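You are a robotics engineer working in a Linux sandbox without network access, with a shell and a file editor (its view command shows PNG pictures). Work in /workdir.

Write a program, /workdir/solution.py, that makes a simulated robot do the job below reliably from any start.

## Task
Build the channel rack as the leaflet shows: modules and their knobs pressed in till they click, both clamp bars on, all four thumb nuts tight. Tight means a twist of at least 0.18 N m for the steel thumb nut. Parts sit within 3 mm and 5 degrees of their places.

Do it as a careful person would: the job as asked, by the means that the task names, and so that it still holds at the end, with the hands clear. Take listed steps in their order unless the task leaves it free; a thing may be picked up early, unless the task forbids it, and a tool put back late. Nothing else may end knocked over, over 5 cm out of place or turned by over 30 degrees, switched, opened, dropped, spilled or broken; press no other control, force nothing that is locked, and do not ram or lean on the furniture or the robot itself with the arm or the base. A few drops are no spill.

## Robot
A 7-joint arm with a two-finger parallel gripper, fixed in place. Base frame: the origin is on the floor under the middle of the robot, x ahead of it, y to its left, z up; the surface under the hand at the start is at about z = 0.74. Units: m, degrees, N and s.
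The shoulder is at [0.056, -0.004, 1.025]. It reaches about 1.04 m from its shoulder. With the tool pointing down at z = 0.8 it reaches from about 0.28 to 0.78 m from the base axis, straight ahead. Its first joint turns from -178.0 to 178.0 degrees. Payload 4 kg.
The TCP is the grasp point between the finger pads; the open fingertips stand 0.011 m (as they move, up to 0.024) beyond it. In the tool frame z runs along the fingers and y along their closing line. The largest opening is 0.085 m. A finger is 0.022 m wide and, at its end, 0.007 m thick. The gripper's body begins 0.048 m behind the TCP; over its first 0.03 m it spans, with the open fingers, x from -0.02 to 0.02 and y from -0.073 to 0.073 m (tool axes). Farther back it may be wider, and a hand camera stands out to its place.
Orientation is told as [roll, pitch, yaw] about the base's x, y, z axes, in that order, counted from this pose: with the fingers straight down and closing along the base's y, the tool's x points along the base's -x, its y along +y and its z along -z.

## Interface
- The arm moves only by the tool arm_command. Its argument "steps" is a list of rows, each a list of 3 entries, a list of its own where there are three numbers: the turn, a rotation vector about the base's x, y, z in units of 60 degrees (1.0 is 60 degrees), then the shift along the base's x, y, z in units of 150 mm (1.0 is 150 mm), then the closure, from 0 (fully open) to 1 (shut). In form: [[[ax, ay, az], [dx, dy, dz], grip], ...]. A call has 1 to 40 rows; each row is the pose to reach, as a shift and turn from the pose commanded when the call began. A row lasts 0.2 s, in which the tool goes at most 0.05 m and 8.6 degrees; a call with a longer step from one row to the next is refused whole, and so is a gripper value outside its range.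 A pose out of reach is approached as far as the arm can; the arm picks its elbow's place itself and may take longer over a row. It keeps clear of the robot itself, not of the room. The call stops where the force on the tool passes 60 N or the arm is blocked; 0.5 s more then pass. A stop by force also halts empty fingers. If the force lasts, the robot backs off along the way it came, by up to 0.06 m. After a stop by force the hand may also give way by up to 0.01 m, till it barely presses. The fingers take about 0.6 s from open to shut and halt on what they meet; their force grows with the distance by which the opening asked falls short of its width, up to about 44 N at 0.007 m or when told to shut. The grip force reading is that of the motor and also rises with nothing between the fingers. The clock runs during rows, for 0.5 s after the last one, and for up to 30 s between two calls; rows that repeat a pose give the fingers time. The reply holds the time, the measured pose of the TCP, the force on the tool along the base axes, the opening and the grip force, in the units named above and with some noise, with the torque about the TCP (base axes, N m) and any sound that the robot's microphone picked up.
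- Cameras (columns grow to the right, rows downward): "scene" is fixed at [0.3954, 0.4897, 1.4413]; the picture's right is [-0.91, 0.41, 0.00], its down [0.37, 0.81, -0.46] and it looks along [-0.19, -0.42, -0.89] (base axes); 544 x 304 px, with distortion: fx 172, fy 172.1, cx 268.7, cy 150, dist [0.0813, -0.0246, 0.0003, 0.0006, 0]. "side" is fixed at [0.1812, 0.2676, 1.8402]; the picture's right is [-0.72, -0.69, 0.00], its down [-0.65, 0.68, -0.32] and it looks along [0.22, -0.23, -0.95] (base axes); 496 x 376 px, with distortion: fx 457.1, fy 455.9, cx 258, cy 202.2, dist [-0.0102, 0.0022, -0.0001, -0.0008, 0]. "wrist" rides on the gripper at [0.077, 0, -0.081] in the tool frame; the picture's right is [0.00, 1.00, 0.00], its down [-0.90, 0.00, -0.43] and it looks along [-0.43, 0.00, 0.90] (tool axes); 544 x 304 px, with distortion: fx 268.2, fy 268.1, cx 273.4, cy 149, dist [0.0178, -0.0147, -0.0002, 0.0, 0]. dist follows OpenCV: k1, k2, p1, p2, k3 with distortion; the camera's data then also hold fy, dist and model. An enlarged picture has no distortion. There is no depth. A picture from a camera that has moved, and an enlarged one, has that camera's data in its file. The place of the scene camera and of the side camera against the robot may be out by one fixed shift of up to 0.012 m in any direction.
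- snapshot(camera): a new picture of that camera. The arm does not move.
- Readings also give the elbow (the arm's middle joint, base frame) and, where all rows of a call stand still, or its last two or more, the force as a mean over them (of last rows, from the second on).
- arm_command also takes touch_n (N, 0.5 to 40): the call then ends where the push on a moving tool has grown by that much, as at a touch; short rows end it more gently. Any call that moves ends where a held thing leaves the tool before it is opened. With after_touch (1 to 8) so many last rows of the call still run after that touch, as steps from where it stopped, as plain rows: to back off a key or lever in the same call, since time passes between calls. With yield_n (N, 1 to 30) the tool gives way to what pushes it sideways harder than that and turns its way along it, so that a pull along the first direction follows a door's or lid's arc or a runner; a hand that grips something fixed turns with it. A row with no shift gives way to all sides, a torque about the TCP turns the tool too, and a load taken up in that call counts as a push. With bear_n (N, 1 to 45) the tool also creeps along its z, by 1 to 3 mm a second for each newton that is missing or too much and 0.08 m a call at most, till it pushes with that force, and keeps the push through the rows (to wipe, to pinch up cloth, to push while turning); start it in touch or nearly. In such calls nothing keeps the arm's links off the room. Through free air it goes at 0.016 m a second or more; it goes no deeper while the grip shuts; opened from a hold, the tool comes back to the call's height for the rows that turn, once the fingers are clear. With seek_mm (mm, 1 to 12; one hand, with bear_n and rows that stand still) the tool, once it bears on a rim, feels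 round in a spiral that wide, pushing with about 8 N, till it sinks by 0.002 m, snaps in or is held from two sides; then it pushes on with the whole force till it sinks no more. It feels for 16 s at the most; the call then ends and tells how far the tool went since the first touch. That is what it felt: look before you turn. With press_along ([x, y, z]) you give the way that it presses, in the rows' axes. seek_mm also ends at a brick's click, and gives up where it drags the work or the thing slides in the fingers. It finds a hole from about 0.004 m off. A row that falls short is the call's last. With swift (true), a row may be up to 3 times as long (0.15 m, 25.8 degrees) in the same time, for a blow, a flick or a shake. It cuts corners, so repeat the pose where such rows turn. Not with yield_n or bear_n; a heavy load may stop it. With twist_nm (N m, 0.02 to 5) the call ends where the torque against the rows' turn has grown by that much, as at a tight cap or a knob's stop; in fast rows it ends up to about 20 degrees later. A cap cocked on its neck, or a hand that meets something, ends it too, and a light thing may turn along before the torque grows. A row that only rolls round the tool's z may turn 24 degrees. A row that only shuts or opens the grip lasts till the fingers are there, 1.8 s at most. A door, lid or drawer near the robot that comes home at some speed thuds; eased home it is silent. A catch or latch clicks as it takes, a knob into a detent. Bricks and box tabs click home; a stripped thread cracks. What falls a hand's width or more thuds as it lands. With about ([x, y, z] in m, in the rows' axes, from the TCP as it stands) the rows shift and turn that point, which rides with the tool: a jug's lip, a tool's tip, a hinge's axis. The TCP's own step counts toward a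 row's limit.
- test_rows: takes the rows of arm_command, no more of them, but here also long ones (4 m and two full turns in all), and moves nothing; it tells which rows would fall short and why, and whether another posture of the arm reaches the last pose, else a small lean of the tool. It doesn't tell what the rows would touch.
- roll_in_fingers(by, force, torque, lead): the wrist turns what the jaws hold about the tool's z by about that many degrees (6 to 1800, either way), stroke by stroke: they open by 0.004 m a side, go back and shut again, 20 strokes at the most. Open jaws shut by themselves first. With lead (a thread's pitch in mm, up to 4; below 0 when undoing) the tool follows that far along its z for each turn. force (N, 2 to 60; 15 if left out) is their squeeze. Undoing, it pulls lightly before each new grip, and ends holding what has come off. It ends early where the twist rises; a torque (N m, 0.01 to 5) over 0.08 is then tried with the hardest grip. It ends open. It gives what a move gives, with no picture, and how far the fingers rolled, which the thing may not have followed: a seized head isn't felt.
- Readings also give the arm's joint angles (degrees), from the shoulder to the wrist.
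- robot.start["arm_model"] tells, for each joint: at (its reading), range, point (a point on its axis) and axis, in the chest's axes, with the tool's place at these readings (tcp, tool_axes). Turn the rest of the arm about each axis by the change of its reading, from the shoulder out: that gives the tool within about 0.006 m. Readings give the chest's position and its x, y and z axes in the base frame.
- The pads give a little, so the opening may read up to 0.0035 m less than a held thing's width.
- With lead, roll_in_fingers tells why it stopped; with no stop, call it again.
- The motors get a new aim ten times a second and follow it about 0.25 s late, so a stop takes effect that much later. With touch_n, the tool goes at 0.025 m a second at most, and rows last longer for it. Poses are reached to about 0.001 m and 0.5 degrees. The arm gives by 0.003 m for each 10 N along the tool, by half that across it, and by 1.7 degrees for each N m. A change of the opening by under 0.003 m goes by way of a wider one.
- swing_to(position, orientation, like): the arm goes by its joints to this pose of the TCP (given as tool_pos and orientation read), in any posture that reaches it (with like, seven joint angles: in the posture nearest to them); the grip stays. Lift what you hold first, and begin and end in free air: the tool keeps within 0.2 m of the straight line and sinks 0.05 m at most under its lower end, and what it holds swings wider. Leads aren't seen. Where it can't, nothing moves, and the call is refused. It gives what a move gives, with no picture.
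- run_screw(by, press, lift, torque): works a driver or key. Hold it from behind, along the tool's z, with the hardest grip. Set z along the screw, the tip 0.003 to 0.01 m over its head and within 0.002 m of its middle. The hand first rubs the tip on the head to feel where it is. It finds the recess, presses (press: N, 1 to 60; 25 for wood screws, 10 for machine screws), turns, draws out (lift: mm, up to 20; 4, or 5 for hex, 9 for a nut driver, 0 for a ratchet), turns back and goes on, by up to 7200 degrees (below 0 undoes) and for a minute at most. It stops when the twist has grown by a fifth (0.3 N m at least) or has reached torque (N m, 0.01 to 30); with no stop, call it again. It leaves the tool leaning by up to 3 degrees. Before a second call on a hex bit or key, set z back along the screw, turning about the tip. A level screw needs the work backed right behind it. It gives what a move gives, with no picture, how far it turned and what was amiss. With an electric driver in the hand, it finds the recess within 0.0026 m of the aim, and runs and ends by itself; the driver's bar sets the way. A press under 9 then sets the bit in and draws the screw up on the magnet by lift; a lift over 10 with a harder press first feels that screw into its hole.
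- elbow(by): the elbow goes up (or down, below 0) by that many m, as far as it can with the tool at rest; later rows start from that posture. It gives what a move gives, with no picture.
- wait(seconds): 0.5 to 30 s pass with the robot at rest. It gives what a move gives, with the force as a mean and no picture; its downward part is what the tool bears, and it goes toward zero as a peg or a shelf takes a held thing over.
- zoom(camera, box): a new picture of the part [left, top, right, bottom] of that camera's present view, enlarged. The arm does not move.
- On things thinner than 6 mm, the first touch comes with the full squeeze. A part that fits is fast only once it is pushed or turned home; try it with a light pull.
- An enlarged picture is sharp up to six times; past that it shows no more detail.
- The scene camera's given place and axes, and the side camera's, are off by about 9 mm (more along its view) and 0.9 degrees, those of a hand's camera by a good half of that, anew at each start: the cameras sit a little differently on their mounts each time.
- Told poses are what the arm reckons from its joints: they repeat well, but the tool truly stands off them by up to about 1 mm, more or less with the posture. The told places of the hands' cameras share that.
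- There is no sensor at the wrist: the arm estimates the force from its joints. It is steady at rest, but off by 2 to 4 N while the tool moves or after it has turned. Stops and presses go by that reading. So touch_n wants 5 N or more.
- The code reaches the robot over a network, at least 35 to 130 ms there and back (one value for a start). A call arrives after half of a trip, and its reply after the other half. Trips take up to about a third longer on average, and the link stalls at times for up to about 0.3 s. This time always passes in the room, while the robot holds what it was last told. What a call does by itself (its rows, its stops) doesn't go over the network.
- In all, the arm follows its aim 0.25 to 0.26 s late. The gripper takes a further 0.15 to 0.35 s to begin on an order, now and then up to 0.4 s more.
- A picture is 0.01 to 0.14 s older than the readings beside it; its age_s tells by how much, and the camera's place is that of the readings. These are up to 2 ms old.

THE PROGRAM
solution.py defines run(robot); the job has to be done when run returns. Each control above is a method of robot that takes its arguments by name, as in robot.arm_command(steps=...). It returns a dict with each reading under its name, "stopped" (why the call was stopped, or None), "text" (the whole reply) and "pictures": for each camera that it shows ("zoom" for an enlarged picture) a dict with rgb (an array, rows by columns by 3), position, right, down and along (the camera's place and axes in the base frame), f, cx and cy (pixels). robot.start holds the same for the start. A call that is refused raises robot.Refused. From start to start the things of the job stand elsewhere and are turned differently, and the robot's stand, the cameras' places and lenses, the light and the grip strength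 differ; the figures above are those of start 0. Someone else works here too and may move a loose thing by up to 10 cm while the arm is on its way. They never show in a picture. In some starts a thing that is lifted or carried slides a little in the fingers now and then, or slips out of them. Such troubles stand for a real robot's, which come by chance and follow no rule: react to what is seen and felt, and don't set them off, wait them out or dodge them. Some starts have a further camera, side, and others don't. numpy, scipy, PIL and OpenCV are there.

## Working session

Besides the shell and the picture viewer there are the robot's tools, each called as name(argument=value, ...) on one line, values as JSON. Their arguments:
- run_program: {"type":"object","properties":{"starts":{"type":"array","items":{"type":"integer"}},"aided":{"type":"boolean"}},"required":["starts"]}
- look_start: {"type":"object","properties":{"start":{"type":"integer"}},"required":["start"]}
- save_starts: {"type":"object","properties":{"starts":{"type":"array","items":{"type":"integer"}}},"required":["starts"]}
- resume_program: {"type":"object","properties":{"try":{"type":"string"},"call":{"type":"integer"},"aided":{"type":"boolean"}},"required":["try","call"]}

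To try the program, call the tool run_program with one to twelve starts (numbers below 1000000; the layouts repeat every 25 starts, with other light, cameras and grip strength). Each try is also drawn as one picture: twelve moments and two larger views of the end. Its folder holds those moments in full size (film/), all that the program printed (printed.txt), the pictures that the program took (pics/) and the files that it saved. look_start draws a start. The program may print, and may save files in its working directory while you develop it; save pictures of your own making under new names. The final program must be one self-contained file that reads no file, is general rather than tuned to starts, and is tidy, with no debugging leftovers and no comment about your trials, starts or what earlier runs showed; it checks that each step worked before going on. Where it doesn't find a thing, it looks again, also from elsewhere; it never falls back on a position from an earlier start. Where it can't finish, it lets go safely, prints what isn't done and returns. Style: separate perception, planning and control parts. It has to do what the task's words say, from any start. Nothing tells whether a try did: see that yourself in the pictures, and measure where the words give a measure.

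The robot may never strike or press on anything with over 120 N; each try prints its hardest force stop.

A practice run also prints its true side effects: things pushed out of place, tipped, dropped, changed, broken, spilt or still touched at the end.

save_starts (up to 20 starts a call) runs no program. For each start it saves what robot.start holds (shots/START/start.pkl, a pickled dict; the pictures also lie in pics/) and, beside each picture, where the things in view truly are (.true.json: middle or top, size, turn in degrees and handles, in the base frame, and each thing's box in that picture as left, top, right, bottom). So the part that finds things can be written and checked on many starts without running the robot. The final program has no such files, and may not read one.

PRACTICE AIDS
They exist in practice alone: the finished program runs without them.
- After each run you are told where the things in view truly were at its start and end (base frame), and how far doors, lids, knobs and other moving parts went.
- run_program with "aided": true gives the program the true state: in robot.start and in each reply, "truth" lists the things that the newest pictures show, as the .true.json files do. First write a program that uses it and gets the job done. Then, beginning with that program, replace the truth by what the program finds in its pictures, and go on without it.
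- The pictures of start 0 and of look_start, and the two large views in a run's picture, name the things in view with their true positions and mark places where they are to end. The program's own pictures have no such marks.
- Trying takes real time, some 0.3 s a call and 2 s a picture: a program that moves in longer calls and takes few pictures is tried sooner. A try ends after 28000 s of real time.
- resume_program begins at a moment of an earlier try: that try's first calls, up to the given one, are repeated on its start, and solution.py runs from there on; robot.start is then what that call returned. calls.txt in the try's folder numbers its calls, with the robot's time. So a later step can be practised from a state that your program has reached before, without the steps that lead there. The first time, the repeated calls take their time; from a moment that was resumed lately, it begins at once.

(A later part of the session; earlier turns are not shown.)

```bash
cd /workdir && cat src/30_kin.py src/40_plan.py
```

```text
# ======================================================================================
# Planning
# ======================================================================================

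ROW_SECONDS = 0.2


class Kinematics:
    """The arm's joint model, used to choose postures and to test reach."""

    LIMIT_MARGIN = np.array([8.0, 6.0, 8.0, 1.0, 8.0, 4.0, 8.0])

    def __init__(self, start):
        model = start["arm_model"]
        chest = pose(np.array(start["chest axes"]).T, start["chest position"])
        self.rest = np.array(model["at"], float)
        self.range = np.array(model["range"], float)
        self.points = apply(chest, model["point"])
        self.axes = unit(np.array(model["axis"]) @ chest[:3, :3].T)
        self.tool = chest @ pose(np.array(model["tool_axes"]).T, model["tcp"])
        self.column = self.points[0, :2]
        self.shoulder = np.r_[self.column, self.points[1, 2]]
        self.upper = np.linalg.norm(self.points[3] - self.points[1])
        self.fore = np.linalg.norm(self.points[5] - self.points[3])
        self.hand = np.linalg.norm(self.tool[:3, 3] - self.points[5])
        self.nearest, self.farthest = 0.25, self.upper + self.fore - 0.012

    def forward(self, joints):
        """Tool pose and Jacobian at the given joint angles."""
        frame, points, axes = np.eye(4), [], []
        for point, axis, angle in zip(self.points, self.axes, np.radians(joints - self.rest)):
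            points.append(frame[:3, :3] @ point + frame[:3, 3])
            axes.append(frame[:3, :3] @ axis)
            rotation = cv2.Rodrigues(axis * angle)[0]
            frame = frame @ pose(rotation, point - rotation @ point)
        tool = frame @ self.tool
        return tool, np.c_[np.cross(axes, tool[:3, 3] - np.array(points)), axes].T

    def azimuth(self, position):
        return bearing(np.asarray(position)[:2] - self.column)

    @staticmethod
    def plain(joints):
        """Whether neither the shoulder nor the wrist has turned over."""
        return joints[1] > 0.0 and joints[5] > 0.0 and abs(joints[2]) < 70.0 and abs(joints[4]) < 140.0

    def at_ease(self, tool):
        """Whether the arm takes the pose with its elbow up and its wrist well bent."""
        joints = self.posture(tool)
        return joints is not None and joints[2] == 0.0 and joints[1] > 6.0 and joints[5] > 25.0

    def spans(self, tool):
        wrist = tool[:3, 3] - self.hand * tool[:3, 2] - self.shoulder
        outward = tool[:2, 3] - self.column
        return (wrist[:2] @ unit(outward) > 0.18 and np.linalg.norm(outward) > 0.17
                and self.nearest < np.linalg.norm(wrist) < self.farthest)

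    def drawn_in(self, tool):
        """The pose, shifted level so that the arm is neither stretched out nor has its upper arm upright."""
        wrist = tool[:3, 3] - self.hand * tool[:3, 2] - self.shoulder
        forward, up = self.upper * np.sin(np.radians(14.0)), self.upper * np.cos(np.radians(14.0))
        low = max(forward + np.sqrt(max(self.fore ** 2 - min(wrist[2] - up, 0.0) ** 2, 0.0)), self.nearest)
        high = np.sqrt(max(self.farthest ** 2 - wrist[2] ** 2, low ** 2))
        radius = np.linalg.norm(wrist[:2])
        return shift(*wrist[:2] * (np.clip(radius, low, high) / radius - 1.0)) @ tool

    def posture(self, tool):
        """Joint angles for a tool pose with the elbow as high as it can be, or None."""
        if not self.spans(tool):
            return None
        wrist = tool[:3, 3] - self.hand * tool[:3, 2] - self.shoulder
        span, base = np.linalg.norm(wrist), bearing(wrist)
        bend = np.arccos((span ** 2 - self.upper ** 2 - self.fore ** 2) / (2 * self.upper * self.fore))
        lift = np.arccos(wrist[2] / span) - np.arctan2(self.fore * np.sin(bend), self.upper + self.fore * np.cos(bend))
        local = (turn("y", -np.degrees(lift + bend)) @ turn("z", -base) @ tool)[:3, :3]
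        spin = np.degrees(np.arctan2(local[2, 1], -local[2, 0]))
        seed = np.array([base, np.degrees(lift), 0.0, np.degrees(bend), -bearing(local[:, 2]),
                         np.degrees(np.arccos(np.clip(local[2, 2], -1, 1))), wrap(180.0 - spin)])
        for swivel in (0.0, 20.0, -20.0, 40.0, -40.0):
            joints = self._solve(tool, seed, swivel)
            if joints is None:
                return None
            inside = np.minimum(joints - self.range[:, 0], self.range[:, 1] - joints) >= self.LIMIT_MARGIN
            if not inside[:6].all() or joints[5] < 10.0:
                if swivel == 0.0:
                    return None
            elif inside[6]:
                return joints
        return None

    def _solve(self, tool, seed, swivel):
        joints, free = seed.copy(), [0, 1, 3, 4, 5, 6]
        joints[2] = swivel
        for _ in range(30):
            now, jacobian = self.forward(joints)
            error = np.r_[tool[:3, 3] - now[:3, 3], cv2.Rodrigues(tool[:3, :3] @ now[:3, :3].T)[0].ravel()]
            if np.linalg.norm(error) < 3e-4:
                return wrap(joints)
            jacobian = jacobian[:, free]
            step = np.degrees(np.linalg.solve(jacobian.T @ jacobian + 1e-6 * np.eye(6), jacobian.T @ error))
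            joints[free] += step * min(1.0, 20.0 / np.abs(step).max())
        return None


def viewing_pose(target, distance, heading, slant):
    """Tool pose from which the camera sees the target above the fingers, looking outward by `slant`."""
    tool = hand_pose((0.0, 0.0, 0.0), heading, slant + 15.0)
    ray = np.array([-np.sin(np.radians(15.0)), 0.0, np.cos(np.radians(15.0))])
    return shift(*(np.asarray(target) - apply(tool, CAMERA_MOUNT[:3, 3] + distance * ray))) @ tool


@dataclass(frozen=True)
class Step:
    """One part that the leaflet names, and its spot on the rack."""
    kind: str
    x: float
    y: float
    colour: str = ""
    where: str = ""

    def __str__(self):
        return f"{self.colour or self.where} {self.kind}"


SIDES = {"back": 1, "front": -1, "left": -1, "right": 1}
STEPS = ([Step("module", slot_x(i), 0.0, colour) for i, colour in enumerate(LEAFLET_ORDER)]
         + [Step("knob", slot_x(LEAFLET_ORDER.index(colour)), SHAFT_Y, colour) for colour in KNOB_COLOURS]
         + [Step("bar", 0.0, SIDES[side] * STUD_AT[1], where=side) for side in ("back", "front")]
         + [Step("nut", SIDES[end] * STUD_AT[0], SIDES[side] * STUD_AT[1], where=f"{side} {end}")
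            for side, end in (("back", "left"), ("front", "right"), ("back", "right"), ("front", "left"))])


def top_points(blocks, step=5 * MM):
    """Points that cover the top faces of the boxes."""
    faces = []
    for low, high in blocks:
        xs, ys = (np.linspace(low[k], high[k], int(np.ceil((high[k] - low[k]) / step)) + 1) for k in (0, 1))
        faces.append(np.stack(np.meshgrid(xs, ys, [high[2]]), axis=-1).reshape(-1, 3))
    return np.vstack(faces)


class Scene:
    """What is known of the table: the rack, the furniture round it, and the loose and the fitted parts."""

    SHAPES = {"module": top_points(BLOCKS["module"][[0, 2, 3]]), "bar": top_points(BLOCKS["bar"]),
              "knob": np.vstack([ring(KNOB_RADIUS), ring(5 * MM, 6)]),
              "nut": np.vstack([ring(NUT_RADIUS, 24), ring(7 * MM, 8)])}
    CASE = top_points([centred(RACK)] + [centred((6 * MM, 6 * MM, 0), x, y, STUD_HEIGHT)
                                         for x, y in corners(-STUD_AT, STUD_AT)], 7 * MM)
    BOARD = top_points([centred((*LEAFLET, 0), y=LEAFLET[1] / 2)], 12 * MM)
    RIM = np.vstack([rectangle(*(TRAY[:2] - inset), step=3 * MM, trim=0.0)[:, :3] for inset in (0.0, 2 * TRAY_WALL)])
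    WOOD = top_points([centred(REST, top=REST[2])]
                      + [centred(BATTEN, x, top=REST[2] + BATTEN[2]) for x in (-BATTEN_X, BATTEN_X)])

    def __init__(self, rack):
        self.rack = rack
        self.leaflet = self.rest = self.room = None
        self.trays, self.loose, self.fitted = [], [], {}

    @property
    def table(self):
        return self.rack[2, 3] - RACK[2]

    @property
    def back(self):
        """The bearing from the rack's front to its back."""
        return yaw_of(self.rack) + 90.0

    def surface(self, frame):
        """The height of the table, or of a tray's floor, under a pose."""
        on_tray = any((np.abs(apply(inverse(tray), frame[:3, 3])[:2]) < TRAY[:2] / 2).all() for tray in self.trays)
        return self.table + TRAY_FLOOR * on_tray

    def standing(self, kind, frame):
        """The pose of a part that stands upright at the given spot."""
        return upright((*frame[:2, 3], self.surface(frame) + HEIGHT[kind]), yaw_of(frame))

    def place(self, step):
        """Where a step's part belongs."""
        return self.rack @ shift(step.x, step.y, FITTED_HEIGHT[step.kind])

    def outline(self):
        """The rack's outline with what is fitted so far."""
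        modules, knobs = ([LEAFLET_ORDER.index(step.colour) for step in self.fitted if step.kind == kind]
                          for kind in ("module", "knob"))
        return rack_outline(modules, knobs, [SIDES[step.where] for step in self.fitted if step.kind == "bar"])

    def parts(self):
        return self.loose + list(self.fitted.values())

    def unaccounted(self, kind):
        """The colours of the parts of a kind that are neither fitted nor known to lie somewhere."""
        colours = [step.colour for step in STEPS if step.kind == kind]
        for thing in self.parts():
            if thing.kind == kind:
                colours.remove(thing.colour)
        return colours

    def move_rack(self, rack):
        self.rack = rack
        for step, thing in self.fitted.items():
            thing.pose = self.place(step)

    def obstacles(self, without=None):
        foot = self.leaflet
        if foot is None:
            foot = self.rack @ shift(0.0, 0.11, -RACK[2]) @ turn("x", LEAFLET_SLOPE)
        prop = foot @ shift(y=LEAFLET[1]) @ turn("x", -2 * LEAFLET_SLOPE)
        clouds = [apply(self.rack, self.CASE), apply(foot, self.BOARD), apply(prop, self.BOARD)]
        clouds += [apply(tray, self.RIM) for tray in self.trays]
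        clouds += [] if self.rest is None else [apply(self.rest, self.WOOD)]
        clouds += [apply(thing.pose, self.SHAPES[thing.kind]) for thing in self.parts() if thing is not without]
        return np.vstack(clouds)


def clearance(frame, blocks, points, enough=0.05):
    """The least distance from the boxes, held at `frame`, to the points; below 0 where they overlap."""
    local = apply(inverse(frame), points)
    least = enough
    for low, high in blocks:
        gaps = np.maximum(low - local, local - high)
        gaps = gaps[gaps.max(axis=1) < least]
        if len(gaps):
            least = min(least, (np.linalg.norm(np.maximum(gaps, 0), axis=1) + np.minimum(gaps.max(axis=1), 0)).min())
    return float(least)


def bottom(frame, blocks):
    """The height of the lowest corner of the boxes, held at `frame`."""
    return float(frame[2, 3] + (blocks * frame[2, :3]).min(axis=1).sum(axis=1).min())


def nearby(points, position, radius):
    return points[np.abs(points[:, :2] - position[:2]).max(axis=1) < radius]


def eased(seconds):
    """Shares of the way, one for each row, that start and end gently."""
    count = max(1, int(np.ceil(seconds * np.pi / 2 / ROW_SECONDS)))
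    return (1 - np.cos(np.pi * np.arange(1, count + 1) / count)) / 2


def between(start, goal, shares):
    way = goal[:3, 3] - start[:3, 3]
    rotation = Rotation.from_matrix(goal[:3, :3] @ start[:3, :3].T).as_rotvec()
    return [pose(Rotation.from_rotvec(rotation * share).as_matrix() @ start[:3, :3], start[:3, 3] + way * share)
            for share in shares]


def spaced(start, rows):
    """The rows, with more put in wherever a step is longer than a row may be."""
    out = []
    for last, row in zip([start] + rows, rows):
        count = 1 + int(max(np.linalg.norm(row[:3, 3] - last[:3, 3]) / 0.048, angle_between(last, row) / 8.3))
        out += between(last, row, np.arange(1, count + 1) / count)
    return out


def straight(start, goal, speed, spin):
    """Rows along the straight line between two poses."""
    seconds = max(np.linalg.norm(goal[:3, 3] - start[:3, 3]) / speed, angle_between(start, goal) / spin)
    return between(start, goal, eased(seconds))


@dataclass
class Load:
    """A part in the fingers, its pose in the tool frame and its width between the pads.

    The part's own pose stays that of the spot it was taken from.
    """
    thing: Thing
    seat: np.ndarray
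    width: float


def squared(seat, width):
    """How a part sits once the shutting pads have turned it square to themselves."""
    pads = shift(z=fingertip(width) - 5 * MM)
    return pads @ turn("x", -np.degrees(np.arcsin(seat[1, 2]))) @ inverse(pads) @ seat


@dataclass
class Grip:
    """A planned grasp: tool pose, width of the part there, and whether it can be fitted without a new grasp."""
    tool: np.ndarray
    width: float
    direct: bool


class Planner:
    """Chooses views, grasps and routes that the arm can reach and that clear the scene."""

    SPEED, SPIN = 0.22, 40.0
    HOVER, GAP = 80 * MM, 14 * MM
    SIDESTEPS = np.vstack([np.zeros(3), ring(35 * MM, 8)])

    def __init__(self, kinematics, scene):
        self.kinematics, self.scene = kinematics, scene
        self.cruise = 92 * MM
        self.failed_grips = []

    def arc(self, start, goal, wrist_angle, pace):
        """Rows that swing the tool round the arm's column without winding the last joint past its stop."""
        def polar(tool):
            azimuth = self.kinematics.azimuth(tool[:3, 3])
            radius = np.linalg.norm(tool[:2, 3] - self.kinematics.column)
            return np.array([azimuth, radius, tool[2, 3], wrap(yaw_of(tool) - azimuth)])

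        first, last = polar(start), polar(goal)
        first[3] = wrist_angle + wrap(first[3] - wrist_angle)
        leans = [(turn("z", -yaw_of(tool)) @ tool)[:3, :3] for tool in (start, goal)]
        lean = Rotation.from_matrix(leans[1] @ leans[0].T).as_rotvec()
        way = last - first
        length = np.linalg.norm([np.radians(way[0]) * max(first[1], last[1]), way[1], way[2]])
        angle = np.hypot(way[0] + way[3], np.degrees(np.linalg.norm(lean)))
        rows = []
        for share in eased(max(length / self.SPEED, angle / self.SPIN) / pace):
            azimuth, radius, height, twist = first + share * way
            rows.append(upright((*self.kinematics.column, height), azimuth) @ upright((radius, 0.0, 0.0), twist)
                        @ pose(Rotation.from_rotvec(lean * share).as_matrix() @ leans[0]))
        return rows

    def gauge(self, opening, load):
        """Two functions of the tool's pose: the room round the hand and its load, and the height of their lowest point."""
        points = self.scene.obstacles(load and load.thing)
        bodies = [(np.eye(4), hand_blocks(opening))] + ([(load.seat, BLOCKS[load.thing.kind])] if load else [])

        def room(tool):
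            near = nearby(points, tool[:3, 3], 0.4)
            return min(clearance(tool @ seat, blocks, near) for seat, blocks in bodies)

        return room, lambda tool: min(bottom(tool @ seat, blocks) for seat, blocks in bodies)

    def route(self, start, wrist_angle, goal, opening, load=None):
        """The lowest rows that go up, across and down to the goal clear of everything, or None.

        The way across lies higher than a module stands, since loose parts may have been moved.
        """
        room, lowest = self.gauge(opening, load)
        pace = 0.7 if load else 1.0
        cruise = self.scene.table + self.cruise if apart(start, goal) > 0.03 else 0.0

        def gate(tool, height, sidesteps):
            least = min(room(tool), 10 * MM) - 2 * MM
            for sidestep in sidesteps:
                end = self.kinematics.drawn_in(shift(*sidestep) @ raised(tool, max(height - tool[2, 3], 0.0)))
                if room(end) > 20 * MM and all(room(way) > least for way in between(tool, end, np.linspace(0.1, 0.9, 9))):
                    return end
            return None

        low, high = sorted((start[2, 3], goal[2, 3]))
        heights = [low] + list(high + np.array([0.0, 0.02, 0.04, 0.07, 0.1, 0.14, 0.2, 0.28]))
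        for sidesteps, height in itertools.product((self.SIDESTEPS[:1], self.SIDESTEPS), heights):
            ends = [gate(tool, height, sidesteps) for tool in (start, goal)]
            if any(end is None for end in ends):
                continue
            across = [self.kinematics.drawn_in(tool) for tool in self.arc(*ends, wrist_angle, pace)]
            if all(lowest(tool) > cruise and room(tool) > 19 * MM for tool in ends + across[::2]):
                up, down = (straight(a, b, self.SPEED * pace, self.SPIN) for a, b in ((start, ends[0]), (ends[1], goal)))
                return spaced(start, up + across + down)
        return None

    def stages(self, start, goal, opening, load):
        """Postures, near each other, that lead from one posture to another clear of everything."""
        room, lowest = self.gauge(opening, load)
        tool, _ = self.kinematics.forward(start)
        least, height = min(room(tool), 0.04) - 5 * MM, min(lowest(tool), self.scene.table + 0.12) - 5 * MM
        for first in ((1, 1, 1, 1, 1, 1, 1), (0, 1, 0, 1, 0, 0, 0), (1, 1, 1, 1, 0, 0, 0), (0, 0, 0, 0, 1, 1, 1)):
            via = np.where(first, goal, start)
            legs = ((start, via), (via, goal))
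            tools = [self.kinematics.forward(joints)[0] for a, b in legs for joints in np.linspace(a, b, 30)]
            if all(room(tool) > least and lowest(tool) > height for tool in tools):
                return [joints for a, b in legs for joints in np.linspace(a, b, 1 + int(np.ceil(np.abs(b - a).max() / 45)))[1:]]
        return []

    def recess(self, tool):
        """A high pose over the same side of the table, at which the arm is at ease."""
        azimuth = np.clip(self.kinematics.azimuth(tool[:3, 3]), -120.0, 120.0)
        return upright((*self.kinematics.column, 0.0), azimuth) @ hand_pose((0.42, 0.0, self.scene.table + 0.36), 0.0)

    def usable(self, tool, opening, margin=20 * MM, without=None):
        return (self.kinematics.spans(tool) and self.kinematics.posture(tool) is not None
                and clearance(tool, hand_blocks(opening), self.scene.obstacles(without)) > margin)

    def view(self, target, distance, headings, slants, opening):
        """The first of the given viewing poses that the arm can take, or None."""
        poses = [viewing_pose(target, distance, heading, slant) for slant in slants for heading in headings]
        poses.sort(key=lambda tool: apart(tool, self.kinematics.drawn_in(tool)) > 0.02)
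        return next((tool for tool in poses if self.kinematics.at_ease(tool) and self.usable(tool, opening)), None)

    def grasps(self, thing):
        """Every way to take the part, as (cost, tool pose, width of the part there)."""
        if thing.kind == "module":
            frame = thing.pose @ shift(0.0, HANDLE_Y, 3 * MM)
            ways = [(cost, frame @ turn("z", heading), HANDLE[0] if heading % 180 else HANDLE[1])
                    for cost, heading in ((0.0, 90), (8.0, -90), (6.0, 0), (6.0, 180))]
        elif thing.kind == "bar":
            ways = [(abs(x) / (4 * MM) + abs(roll) / 2, thing.pose @ shift(x, 0.0, 1.5 * MM - BAR[2]) @ turn("x", roll)
                     @ shift(z=abs(roll) * 0.15 * MM) @ turn("z", heading), BAR[1])
                    for x in (0.0, -SLOT_PITCH / 2, SLOT_PITCH / 2) for heading in (0, 180) for roll in range(-12, 13, 6)]
        else:
            depths, width = ((13.0, 8.0), 2 * KNOB_RADIUS) if thing.kind == "knob" else ((11.0, 5.0), 2 * NUT_RADIUS)
            frame = upright(thing.pose[:3, 3], self.kinematics.azimuth(thing.pose[:3, 3]))
            ways = [(abs(heading) / 60 + abs(x) + 1.5 * (depths[0] - depth),
                     frame @ turn("z", heading) @ shift(x * MM, 0.0, -depth * MM), width)
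                    for heading in range(-150, 151, 10) for x in (0.0, -3.0, 3.0, -5.0, 5.0) for depth in depths]
        for (cost, frame, width), lean in itertools.product(ways, range(-45, 46, 5)):
            corner = np.clip(lean / 20, -1, 1) * 6 * MM
            lift = (FINGER_HALF_WIDTH - abs(corner)) * abs(np.sin(np.radians(lean)))
            tool = frame @ hand_pose((0.0, 0.0, lift), 0.0, lean) @ shift(corner, 0.0, -fingertip(width))
            yield cost + abs(lean) / (3 if lean > 0 else 2), tool, width

    def room_for_hand(self, tool, opening, points):
        """The room round the fingers, up to 6 mm, on the way down to a pose; the body needs 4 mm more."""
        stops = [raised(tool, height) for height in (0.0, self.HOVER / 2, self.HOVER)]
        if not all(self.kinematics.spans(stop) for stop in stops):
            return -1.0
        fingers, body = finger_blocks(opening), body_blocks(opening)
        return min(min(clearance(stop, fingers, points, 6 * MM), clearance(stop, body, points, 10 * MM) - 4 * MM)
                   for stop in stops)

    def delivery(self, kind, seat, width, place, points):
        """The part's pose at its place, turned as its symmetry allows so that the hand fits there, or None."""
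        if kind in ("knob", "nut"):
            natural = self.scene.back - yaw_of(place @ inverse(seat))
            turns = natural + np.array([0.0, 20.0, -20.0, 45.0, -45.0, 90.0, -90.0])
        else:
            turns = (0.0, 180.0) if kind == "bar" else (0.0,)
        for angle in turns:
            tool = place @ turn("z", angle) @ inverse(seat)
            if self.room_for_hand(tool, width + 8 * MM, points) > 1.0 * MM and self.kinematics.posture(tool) is not None:
                return place @ turn("z", angle)
        return None

    def grasp(self, thing, place):
        """The best reachable grip that leaves room round the hand, or None."""
        obstacles = self.scene.obstacles(thing)
        points, points_there = (nearby(obstacles, frame[:3, 3], 0.35) for frame in (thing.pose, place))
        close, best, least = nearby(points, thing.pose[:3, 3], 0.12), None, np.inf
        for cost, tool, width in sorted(self.grasps(thing), key=lambda option: option[0]):
            if cost >= least:
                break
            room = clearance(tool, finger_blocks(width), close, 6 * MM)
            if room >= 1.0 * MM and cost + 2.0 * (6.0 - room / MM) < least:
                room = min(room, self.room_for_hand(tool, width + self.GAP, points))
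            cost += 2.0 * (6.0 - room / MM)
            cost += 12.0 * sum(apart(tool, failed) < 12 * MM and angle_between(tool, failed) < 25.0
                               for failed in self.failed_grips)
            if room < 1.0 * MM or cost >= least or self.kinematics.posture(tool) is None:
                continue
            seat = squared(inverse(tool) @ thing.pose, width)
            direct = self.delivery(thing.kind, seat, width, place, points_there) is not None
            cost += 0.0 if direct else 15.0
            if cost < least:
                best, least = Grip(tool, width, direct), cost
        return best

    @contextlib.contextmanager
    def trying(self, tool):
        """Counts a grasp as failed unless the block runs to its end, so that the next choice differs."""
        self.failed_grips.append(tool)
        yield
        self.failed_grips.pop()

    def nut_grip(self, nut, heading):
        """Tool pose that stands squarely on the axis of a nut, with the pads round its knurl."""
        return hand_pose(nut[:3, 3] + (fingertip(2 * NUT_RADIUS) - KNURL_HEIGHT + MM) * UP, heading)

    def sweep(self, nut, opening, without):
        """The first heading and the angle of the longest clockwise stroke that clears the scene, or None."""
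        points = nearby(self.scene.obstacles(without), nut[:3, 3], 0.35)
        headings = self.kinematics.azimuth(nut[:3, 3]) + np.arange(147.0, -148.0, -21.0)
        tools = [self.nut_grip(nut, heading) for heading in headings]
        rooms = [-1.0 if self.kinematics.posture(tool) is None else self.room_for_hand(tool, opening, points)
                 for tool in tools]
        for count in (9, 7, 5, 4):
            firsts = sorted(range(len(headings) - count + 1), key=lambda i: abs(2 * i + count - len(headings)))
            for first in firsts:
                if min(rooms[first:first + count]) > 1.0 * MM:
                    return headings[first], 21.0 * (count - 1)
        return None

    def resting_place(self, load, home):
        """A clear spot within easy reach to set the load down on, as the part's pose there, or None."""
        thing, scene = load.thing, self.scene
        points = scene.obstacles(thing)
        spine, radius = ([(0, y, 0) for y in (-0.04, 0, 0.04)], 0.03) if thing.kind == "module" else ([(0, 0, 0)], 0.022)
        places = []
        for x, y in itertools.product(np.arange(-0.48, 0.481, 0.015), np.arange(-0.2, 0.121, 0.015)):
            spot = apply(scene.rack, (x, y, HEIGHT[thing.kind] + TRAY_FLOOR - RACK[2]))
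            reach = np.linalg.norm(spot[:2] - self.kinematics.column)
            for twist in (0.0, 45.0, -45.0, 90.0, -90.0) if thing.kind == "module" else (0.0,):
                place = upright(spot, self.kinematics.azimuth(spot) + twist - yaw_of(inverse(load.seat)))
                if 0.38 < reach < 0.66 and scene.room.at(apply(place, spine)).min() > radius:
                    places.append((apart(place, thing.pose) + abs(twist) / 900 + max(reach - 0.58, 0.0) * 3, place))
        for _, place in sorted(places, key=lambda option: option[0]):
            tool = place @ inverse(load.seat)
            if clearance(place, BLOCKS[thing.kind] + [[0, 0, -1], [0, 0, 1]], points) < 18 * MM:
                continue
            if self.usable(tool, 0.04, 12 * MM, thing) and self.kinematics.spans(raised(tool, self.HOVER)):
                grip = self.grasp(replace(thing, pose=place), home)
                if grip is not None and grip.direct:
                    return place
        return None
```

```bash
cd /workdir && cat src/50_arm.py src/60_job.py
```

```text
# ======================================================================================
# Control
# ======================================================================================


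class Trouble(Exception):
    """A step did not come out as planned; the caller looks again and retries."""


class Mislaid(Trouble):
    """A part does not lie as it was thought to."""

    def __init__(self, message, thing):
        super().__init__(message)
        self.thing = thing


class Impasse(Exception):
    """The job can't be taken any further."""


class Arm:
    """Moves the tool to poses in the frame that the hand camera measures in."""

    STRAIGHT_DOWN = np.diag([-1.0, 1.0, -1.0])
    MOST_ROWS, ROLL_STEP = 40, 22.0
    GIVE = 0.42 * MM  # how far the commanded pose runs ahead for each newton of push

    def __init__(self, robot):
        self.robot = robot
        self.kinematics = Kinematics(robot.start)
        self.closure = 0.0
        self.bias = np.zeros(3)
        self.sounds = ""
        self.read(robot.start)
        self.commanded = self.told.copy()

    def read(self, reply):
        rotation = Rotation.from_euler("xyz", reply["orientation"], degrees=True).as_matrix()
        self.told = pose(rotation @ self.STRAIGHT_DOWN, reply["tool_pos"])
        self.force = np.array(reply.get("mean force", reply["wrist_force"]), float)
        self.opening = float(reply["gripper_width"])
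        self.joints = np.array(reply["joint angles"], float)
        self.stopped = reply["stopped"]
        self.text = reply["text"]
        self.sounds += " " + str(reply.get("heard", ""))

    @property
    def pose(self):
        return shift(*-self.bias) @ self.told

    @property
    def aim(self):
        return shift(*-self.bias) @ self.commanded

    def follow(self, poses, **options):
        """Runs one row for each pose. Returns whether all of them ran."""
        while poses:
            told = [shift(*self.bias) @ tool for tool in poses[:self.MOST_ROWS]]
            told = told[:1] + list(itertools.takewhile(lambda tool: angle_between(self.commanded, tool) < 172.0, told[1:]))
            poses = poses[len(told):]
            turns = Rotation.from_matrix([tool[:3, :3] @ self.commanded[:3, :3].T for tool in told])
            rows = [[(rotation / 60).tolist(), ((tool[:3, 3] - self.commanded[:3, 3]) / 0.15).tolist(), self.closure]
                    for tool, rotation in zip(told, turns.as_rotvec(degrees=True))]
            try:
                self.read(self.robot.arm_command(steps=rows, **options))
            except self.robot.Refused as refusal:
                raise Trouble(f"the move was refused ({refusal})") from refusal
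            if self.stopped or "out of reach" in self.text:
                self.commanded = self.nearest_on(self.commanded, told[-1])
                return False
            self.commanded = told[-1]
            if "bear_n" in options:
                self.commanded = raised(self.told, -self.GIVE * options["bear_n"])
        return True

    def settle(self):
        """In free air: takes the measured pose for the commanded one if the two have come apart."""
        self.commanded = self.nearest_on(self.commanded, self.commanded)

    def nearest_on(self, start, end):
        """Where the commanded pose is left when the tool halts on its way along a line."""
        way = unit(end[:3, 3] - start[:3, 3])
        spot = pose(end[:3, :3], end[:3, 3] + way * ((self.told[:3, 3] - end[:3, 3]) @ way))
        close = np.linalg.norm(spot[:3, 3] - self.told[:3, 3]) < 1.5 * MM and angle_between(spot, self.told) < 1.0
        return spot if close else self.told.copy()

    def move(self, goal, speed=0.12, spin=25.0, **options):
        return self.follow(straight(self.aim, goal, speed, spin), **options)

    def feel(self, goal, force, speed=0.025):
        """Goes toward the goal till the tool meets that force. Returns how far above the goal it ended."""
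        count = max(1, int(np.ceil(np.linalg.norm(goal[:3, 3] - self.aim[:3, 3]) / (speed * ROW_SECONDS))))
        self.follow(between(self.aim, goal, np.arange(1, count + 1) / count) + [goal], touch_n=force)
        return self.pose[2, 3] - goal[2, 3]

    def hold(self, rows, **options):
        return self.follow([self.aim] * rows, **options)

    def seek(self, radius, force):
        """Bears down and feels round for a hole, then lets the push go."""
        self.hold(2, bear_n=force, seek_mm=radius / MM, press_along=[0.0, 0.0, -1.0])
        self.move(self.pose)

    def roll(self, goal, **options):
        """Sets the tool on the goal's axis, then rolls it round that axis to the goal."""
        angle = wrap(yaw_of(goal) - yaw_of(self.aim))
        count = int(np.ceil(abs(angle) / self.ROLL_STEP))
        return self.follow([goal @ turn("z", rest) for rest in np.linspace(angle, 0.0, count + 1)], **options)

    def prepare_opening(self, width):
        """Sets the opening that the fingers take during the next move."""
        self.closure = float(np.clip(1.0 - width / FULL_OPENING, 0.0, 1.0))

    def set_opening(self, width):
        self.prepare_opening(width)
        self.hold(2)

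    def swing(self, target, joints):
        """Goes by the joints to the target, in the given posture."""
        goal = shift(*self.bias) @ target
        angles = Rotation.from_matrix(goal[:3, :3] @ self.STRAIGHT_DOWN).as_euler("xyz", degrees=True)
        try:
            self.read(self.robot.swing_to(position=goal[:3, 3].tolist(), orientation=angles.tolist(),
                                          like=joints.tolist()))
        except self.robot.Refused:
            return False
        arrived = not self.stopped and np.linalg.norm(self.told[:3, 3] - goal[:3, 3]) < 3 * MM
        self.commanded = goal if arrived else self.told.copy()
        return arrived

    def lift_elbow(self):
        """Undoes the sideways drift of the elbow that turning moves bring about."""
        self.read(self.robot.elbow(by=0.3))

    def rest(self, seconds=0.5):
        self.read(self.robot.wait(seconds=seconds))


class HandCamera:
    """Takes enlarged, undistorted pictures with the camera on the hand."""

    WHOLE, MIDDLE, HALVES = (0, 0, 544, 304), (107, 0, 437, 186), ((0, 0, 330, 186), (214, 0, 544, 186))

    def __init__(self, arm):
        self.arm = arm
        self.correction = None
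        lens = arm.robot.start["pictures"]["wrist"]
        self.f, self.centre = lens["f"], np.array([lens["cx"], lens["cy"]])
        self.size = np.array(lens["rgb"].shape[1::-1])

    def take(self, box):
        picture = self.arm.robot.zoom(camera="wrist", box=[int(round(edge)) for edge in box])["pictures"]["zoom"]
        view = View(picture, self.arm.opening, self.correction)
        self.arm.bias = self.arm.told[:3, 3] - view.tool[:3, 3]
        return view

    def frame(self, points):
        """The closest picture that holds the given points."""
        camera = self.arm.pose @ CAMERA_MOUNT @ (np.eye(4) if self.correction is None else self.correction)
        local = apply(inverse(camera), points)
        pixels = np.clip(self.centre + self.f * local[:, :2] / np.maximum(local[:, 2:], 0.02), 0, self.size)
        half = self.size / 2 * np.clip((np.ptp(pixels, axis=0) / self.size).max(), 1 / 6, 1.0)
        middle = np.clip((pixels.min(axis=0) + pixels.max(axis=0)) / 2, half, self.size - half)
        return self.take(np.r_[middle - half, middle + half])


class Surveyor:
    """Gets about the table, looks at things and keeps the scene up to date."""

    # Place along the rack, distance, heading and slant of the views that calibrate the hand camera.
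    CALIBRATION_VIEWS = ((0.0, 0.42, 0, 0), (-0.11, 0.22, 0, -5), (0.11, 0.22, 0, -5), (0.03, 0.27, 90, -20),
                         (0.0, 0.30, 150, 10), (0.0, 0.26, -40, 20), (0.0, 0.28, -90, -15), (0.0, 0.30, -140, -25))
    # Rounds of spots in the rack's frame to look at; each later round sees the table from elsewhere.
    ROUNDS = (((0.0, 0.15), (-0.38, 0.15), (-0.38, -0.02), (-0.38, -0.19), (0.0, -0.17), (0.38, -0.19), (0.38, -0.02),
               (0.38, 0.17)),
              ((0.5, 0.25), (0.55, 0.06), (0.5, -0.12), (0.22, -0.24), (0.25, -0.08), (0.25, 0.1), (0.0, 0.08),
               (-0.25, 0.1), (-0.25, -0.08), (-0.22, -0.24), (-0.5, -0.12), (-0.55, 0.06), (-0.5, 0.25)))

    def __init__(self, robot):
        self.arm = Arm(robot)
        self.camera = HandCamera(self.arm)
        self.kinematics = self.arm.kinematics
        self.scene = self.planner = self.load = None

    def travel(self, goal):
        """Goes to the goal clear of everything. If the arm winds itself up on the way, it unwinds and goes on."""
        arm = self.arm
        for last in (False, True):
            rows = self.planner.route(arm.aim, arm.joints[6], goal, arm.opening, self.load)
            if rows is not None and arm.follow(rows) and (last or self.kinematics.plain(arm.joints)):
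                arm.settle()
                posture = self.kinematics.posture(goal)
                if posture is not None and posture[2] == 0.0 and abs(arm.joints[2]) > 20.0:
                    arm.lift_elbow()
                return
            if rows is not None and arm.stopped:
                if self.load is None or self.holding():
                    self.planner.cruise = min(self.planner.cruise + 0.04, 0.2)
                raise Trouble("the arm stopped on its way")
            if not last:
                self.unwind(goal)
        raise Trouble("the arm can't get there")

    def unwind(self, goal):
        """Rises clear of the table and takes the arm's plainest posture on the goal's side."""
        note("UNWIND", self.arm.joints)
        arm, recess = self.arm, self.planner.recess(goal)
        posture = self.kinematics.posture(recess)
        arm.move(self.kinematics.drawn_in(raised(arm.aim, max(self.scene.table + 0.24 - arm.aim[2, 3], 0.0))))
        if not arm.swing(recess, posture):
            for joints in self.planner.stages(arm.joints, posture, arm.opening, self.load):
                if not arm.swing(self.kinematics.forward(joints)[0], joints):
                    break
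                note("stage", joints, arm.joints)

    def holding(self):
        return self.load is not None and abs(self.arm.opening - self.load.width) < 5 * MM

    def look_from(self, target, distance, headings, slants):
        """Brings the camera to bear on the target. Returns whether it got there."""
        tool = self.planner.view(target, distance, headings, slants, self.arm.opening)
        if tool is not None:
            with contextlib.suppress(Trouble):
                self.travel(tool)
                return True
        return False

    def look_for_rack(self, near):
        """Looks down on a pose from high above anything on the table and fits the rack to the picture."""
        arm, free = self.arm, Planner(self.kinematics, None)
        tool = self.kinematics.drawn_in(viewing_pose(near[:3, 3], 0.5, yaw_of(near) + 90.0, 0.0))
        above = raised(arm.aim, tool[2, 3] - arm.aim[2, 3])
        rows = straight(arm.aim, above, free.SPEED, free.SPIN) + free.arc(above, tool, arm.joints[6], 1.0)
        arm.follow(spaced(arm.aim, [self.kinematics.drawn_in(row) for row in rows]))
        return find_rack(self.camera.take(HandCamera.WHOLE), rack_outline(), near)

    def find_rack(self):
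        """Sweeps the table in front of the robot; what looks like the rack is looked at once more, squarely."""
        for azimuth in (-20.0, 10.0, -50.0, 40.0, -80.0):
            column = upright((*self.kinematics.column, TABLE_HEIGHT + RACK[2]), azimuth)
            fit = self.look_for_rack(column @ upright((0.52, 0.0, 0.0), -90.0))
            if fit.support > 0.5:
                fit = self.look_for_rack(upright((*fit.pose[:2, 3], column[2, 3]), yaw_of(fit.pose)))
            note("rack?", fit.support, fit.seen, pv(fit.pose))
            if fit.support > 0.68 and fit.seen > 0.7:
                self.scene = Scene(upright((*fit.pose[:2, 3], column[2, 3]), yaw_of(fit.pose)))
                self.planner = Planner(self.kinematics, self.scene)
                return
        raise Trouble("the rack is not in sight")

    def calibrate(self):
        """Measures the rack from all round, which also shows how the camera sits on the hand."""
        views, fits = [], []
        for x, distance, heading, slant in self.CALIBRATION_VIEWS:
            rack, back = self.scene.rack, self.scene.back
            if not self.look_from(apply(rack, (x, 0, 0)), distance, (back + heading, back + 0.8 * heading),
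                                  (slant, slant / 2, 0, 10, -10)):
                continue
            view = self.camera.frame(apply(rack, corners((-0.2, -0.1, 0), (0.2, 0.1, 0))))
            _, start = search([view], rack_outline(), rack, 25 * MM, np.arange(-3.0, 3.1))[0]
            fit = fit_pose([view], rack_outline(), start, (20, 20, 10, 1.5, 1.5, 3),
                           reaches=np.array([3, 2, 1.5, 0.8, 0.5, 0.35]) * MM)
            if fit.support > 0.7:
                views.append(view)
                fits.append(fit)
                if len(fits) == 1:
                    self.scene.rack = upright(fit.pose[:3, 3], yaw_of(fit.pose))
        if len(fits) < 4:
            raise Trouble("too few good views of the rack")
        self.camera.correction, self.scene.rack, misfit = calibrate_hand_camera(views, fits)
        note("calibrated", len(fits), misfit * 100)

    def look_round(self, spots):
        """Pictures of the given spots, with the rack masked."""
        scene, views = self.scene, []
        for x, y in spots:
            target = apply(scene.rack, (x, y, -0.05))
            azimuth = self.kinematics.azimuth(target)
            headings = (scene.back, scene.back + wrap(azimuth - scene.back) / 2, azimuth)
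            if self.look_from(target, 0.45, headings, (0, 10, -10, 20, -20, 30, -30, 40)):
                views += [self.without_rack(self.camera.take(box)) for box in HandCamera.HALVES]
        return views

    def without_rack(self, view):
        view.cover(self.scene.rack, *centred(RACK))
        for thing in self.scene.fitted.values():
            for low, high in BLOCKS[thing.kind]:
                view.cover(thing.pose, low - MM, high + MM)
        return view

    def mask(self, view):
        """Masks the load, and those fitted parts that are not in the rack's outline."""
        if self.load:
            for low, high in BLOCKS[self.load.thing.kind]:
                view.cover(view.tool @ self.load.seat, low - 1.5 * MM, high + 1.5 * MM)
        for thing in self.scene.fitted.values():
            for low, high in {"module": BLOCKS["module"][2:3], "knob": ()}.get(thing.kind, BLOCKS[thing.kind]):
                view.cover(thing.pose, low - MM, high + MM)
        return view

    def fit_rack(self, view):
        return fit_pose([self.mask(view)], self.scene.outline(), self.scene.rack, (2, 2, 0.5, 0.2, 0.2, 0.5))

    def check_colour(self, thing):
        """Looks aslant at a part whose colour glare has washed out."""
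        azimuth = self.kinematics.azimuth(thing.pose[:3, 3])
        for heading, slant in ((0, 45), (70, 45), (-70, 45), (0, -40)):
            if not washed_out(thing.rgb):
                return
            if self.look_from(thing.pose[:3, 3], 0.32, azimuth + heading + np.array([0, 25, -25]), (slant, 0.75 * slant)):
                rgb, _ = paint([self.camera.frame(extent(thing.kind, thing.pose))], thing.pose, PAINT_SPOTS[thing.kind])
                note("colour", thing.kind, thing.rgb, rgb)
                thing.rgb = max(thing.rgb, rgb, key=chroma)

    def take_in(self, kind, views):
        """Adds those parts of a kind to the scene that the views show and that were not accounted for."""
        scene = self.scene
        wanted = scene.unaccounted(kind)
        if not wanted:
            return
        if kind == "bar":
            found = find_bars(views, scene.rack @ shift(0.0, -0.16, BAR_REST_HEIGHT - RACK[2]), 0.12,
                              np.arange(-14.0, 14.1, 0.5))
        else:
            found = [replace(thing, pose=scene.standing(kind, thing.pose)) for thing in find_things(kind, views, scene.table)]
        found = [thing for thing in found
                 if all(apart(thing.pose, known.pose) > 15 * MM for known in scene.loose if known.kind == kind)]
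        if any(wanted):
            if "orange" in wanted and all(colour_cost(thing.rgb, "orange") > 8.0 for thing in found):
                for thing in found:
                    self.check_colour(thing)
            found = name_colours(found, wanted)
        scene.loose += found[:len(wanted)]
        note("found", kind, len(found), "of", len(wanted))

    def explore(self):
        """Finds the rack, the furniture round it and all parts."""
        self.find_rack()
        self.calibrate()
        scene, views = self.scene, []
        if self.look_from(apply(scene.rack, (0.0, 0.25, 0.05)), 0.5, [scene.back], (30, 40, 20)):
            scene.leaflet = find_leaflet(self.camera.take(HandCamera.WHOLE), scene.rack)
        for spots in self.ROUNDS:
            views += self.look_round(spots)
            scene.trays, scene.room, scene.loose = find_trays(views, scene.rack), Room(views, scene.rack), []
            for kind in BLOCKS:
                self.take_in(kind, views)
            bars = [thing.pose for thing in scene.loose if thing.kind == "bar"]
            if len(bars) == 2:
                scene.rest = upright((*(bars[0] + bars[1])[:2, 3] / 2, scene.table), yaw_of(bars[0]))
            note("survey", len(scene.trays), len(scene.loose), scene.leaflet is not None)
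            if len(scene.trays) == 2 and len(scene.loose) == len(STEPS):
                return

    def search_near(self, kind, spot):
        """Looks for a missing part round a spot."""
        target = np.r_[spot[:2], self.scene.table + HEIGHT[kind]]
        azimuth, views = self.kinematics.azimuth(target), []
        for distance, turns in ((0.33, (0, 30, -30)), (0.36, (70, 45, 20)), (0.36, (-70, -45, -20))):
            if self.scene.unaccounted(kind) and self.look_from(target, distance, azimuth + np.array(turns),
                                                               (0, 10, -10, 20, 30, 40)):
                views += [self.without_rack(self.camera.take(box)) for box in (HandCamera.WHOLE, HandCamera.MIDDLE)]
                self.take_in(kind, views)

    def locate(self, step):
        """The loose part for a step. If none is known, it looks over the whole table again."""
        scene, views = self.scene, []
        for spots in self.ROUNDS + (None,):
            things = [thing for thing in scene.loose if (thing.kind, thing.colour) == (step.kind, step.colour)]
            if things:
                return min(things, key=lambda thing: apart(thing.pose, scene.place(step)))
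            if spots:
                views += self.look_round(spots)
                self.take_in(step.kind, views)
        raise Impasse("it is nowhere to be seen")


class Handler(Surveyor):
    """Picks parts up, carries them and sets them down."""

    # How far a standing part may differ from what is expected (mm and degrees), and the turns to search.
    LEEWAY = {"module": ((5, 5, 0.5, 0.7, 0.7, 4), np.arange(-6.0, 6.1, 2.0)),
              "knob": ((5, 5, 0.3, 0.01, 0.01, 0.01), (0.0,)),
              "nut": ((5, 5, 0.3, 0.01, 0.01, 0.01), (0.0,)),
              "bar": ((0.01, 5, 0.3, 0.01, 0.01, 1), (-1.0, 0.0, 1.0))}

    def look_closely(self, thing):
        """Measures a part from above it."""
        view = self.camera.frame(extent(thing.kind, thing.pose, 20 * MM))
        radius = (0.0, 3 * MM) if thing.kind == "bar" else 12 * MM
        fit = measure(outline_of(thing), view, thing.pose, radius, *self.LEEWAY[thing.kind])
        note("close look", thing, fit, thing.pose)
        if fit.support < 0.6:
            raise Mislaid("it is not where it was seen", thing)
        thing.pose = upright(fit.pose[:3, 3], yaw_of(fit.pose)) if tilt_of(fit.pose) < 3.0 else fit.pose

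    def measure_bar(self, thing):
        """Measures a bar against the rack, in one picture that shows both its holes and the studs."""
        scene = self.scene
        middle = (thing.pose[:3, 3] + scene.rack[:3, 3]) / 2
        if not self.look_from(middle, 0.27, [scene.back], (0, 10, -10, -20, 20, -30)):
            raise Trouble("there is no view of it")
        view = self.camera.frame(np.vstack([extent("bar", thing.pose, 25 * MM), apply(scene.rack, corners(*centred(RACK)))]))
        bar = measure(bar_outline, view, thing.pose, 10 * MM, (5, 5, 1, 0.01, 0.2, 2), np.arange(-2.0, 2.1, 0.5))
        rack = self.fit_rack(view)
        note("bar look", thing, bar, thing.pose)
        note("bar rack", None, rack, scene.rack)
        if bar.support < 0.7:
            raise Mislaid("it is not where it was seen", thing)
        seen = scene.rack @ inverse(rack.pose) @ bar.pose
        thing.pose = upright((*seen[:2, 3], thing.pose[2, 3]), yaw_of(seen))

    def pick(self, thing, place):
        """Takes the part between the fingers and lifts it. Returns the grip."""
        arm = self.arm
        if thing.kind == "bar":
            self.measure_bar(thing)
        for _ in range(3):
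            grip, before = self.planner.grasp(thing, place), thing.pose
            if grip is None:
                raise Mislaid("there is no way to grasp it", thing)
            arm.prepare_opening(grip.width + Planner.GAP)
            with self.planner.trying(grip.tool):
                self.travel(raised(grip.tool, Planner.HOVER))
            self.look_closely(thing)
            if apart(before, thing.pose) < 5 * MM:
                break
        tool = thing.pose @ inverse(before) @ grip.tool
        arm.move(raised(tool, 26 * MM))
        with self.planner.trying(tool):
            if arm.feel(tool, 7.0) > 3 * MM:
                raise Mislaid("the fingers met something", thing)
            arm.set_opening(0.0)
            if arm.opening < grip.width - 3 * MM:
                raise Mislaid("the fingers missed it", thing)
            if arm.opening > grip.width + 1.2 * MM:
                raise Mislaid("the fingers caught something else", thing)
        self.load = Load(thing, squared(inverse(arm.pose) @ thing.pose, grip.width), grip.width)
        note("gripped", thing, pv(self.load.seat), arm.opening, tilt_of(tool @ turn("x", 180)))
        if not arm.move(raised(arm.aim, 25 * MM), speed=0.06):
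            raise Trouble("it did not come along")
        return grip

    def check_load(self):
        """Measures how the part sits in the fingers. Returns how far any corner of it has shifted."""
        load = self.load
        if not self.holding():
            raise Trouble("it has left the fingers")
        view = self.camera.frame(extent(load.thing.kind, self.arm.pose @ load.seat, 14 * MM))
        fit = measure_in_fingers(view, load.thing, load.seat)
        note("in hand", load.thing, fit, view.tool @ load.seat)
        if fit.support < 0.6:
            raise Trouble("it is not seen in the fingers")
        before, load.seat = load.seat, inverse(view.tool) @ fit.pose
        return np.linalg.norm(extent(load.thing.kind, before) - extent(load.thing.kind, load.seat), axis=1).max()

    def lower(self, goal, force, speed=0.025):
        """Brings the load toward the goal till it meets that force. Returns how far above the goal it ended."""
        left = self.arm.feel(goal @ inverse(self.load.seat), force, speed)
        if not self.holding():
            raise Trouble("it has left the fingers")
        return left

    def let_go(self):
        """Opens the fingers a little and draws them straight up."""
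        load, self.load = self.load, None
        load.thing.pose = self.arm.pose @ load.seat
        self.arm.set_opening(load.width + 9 * MM)
        self.arm.move(raised(self.arm.aim, Planner.HOVER))

    def set_down(self, home):
        """Stands the load on a free spot where it can be taken with a better grip, or else where it came from."""
        thing = self.load.thing
        place = None if thing.kind == "bar" else self.planner.resting_place(self.load, home)
        place = thing.pose if place is None else place
        self.travel(raised(place, 25 * MM) @ inverse(self.load.seat))
        with contextlib.suppress(Trouble):
            self.check_load()
        self.arm.move(raised(place, 8 * MM) @ inverse(self.load.seat), speed=0.05)
        self.lower(raised(place, -12 * MM), 6.0, speed=0.012)
        self.let_go()
        thing.pose = upright((*thing.pose[:2, 3], place[2, 3]), yaw_of(thing.pose))
        if thing.kind != "bar":
            thing.pose = self.scene.standing(thing.kind, thing.pose)
        note("set down", thing, pv(thing.pose))

    def back_off(self):
        """Draws the hand straight up from whatever it was doing; empty fingers open first."""
        arm = self.arm
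        if not self.holding():
            arm.set_opening(min(arm.opening + 9 * MM, FULL_OPENING))
        height = self.scene.table + 0.19 - arm.aim[2, 3]
        if height > 0.0:
            arm.move(raised(arm.aim, min(height, Planner.HOVER)), speed=0.06)
```

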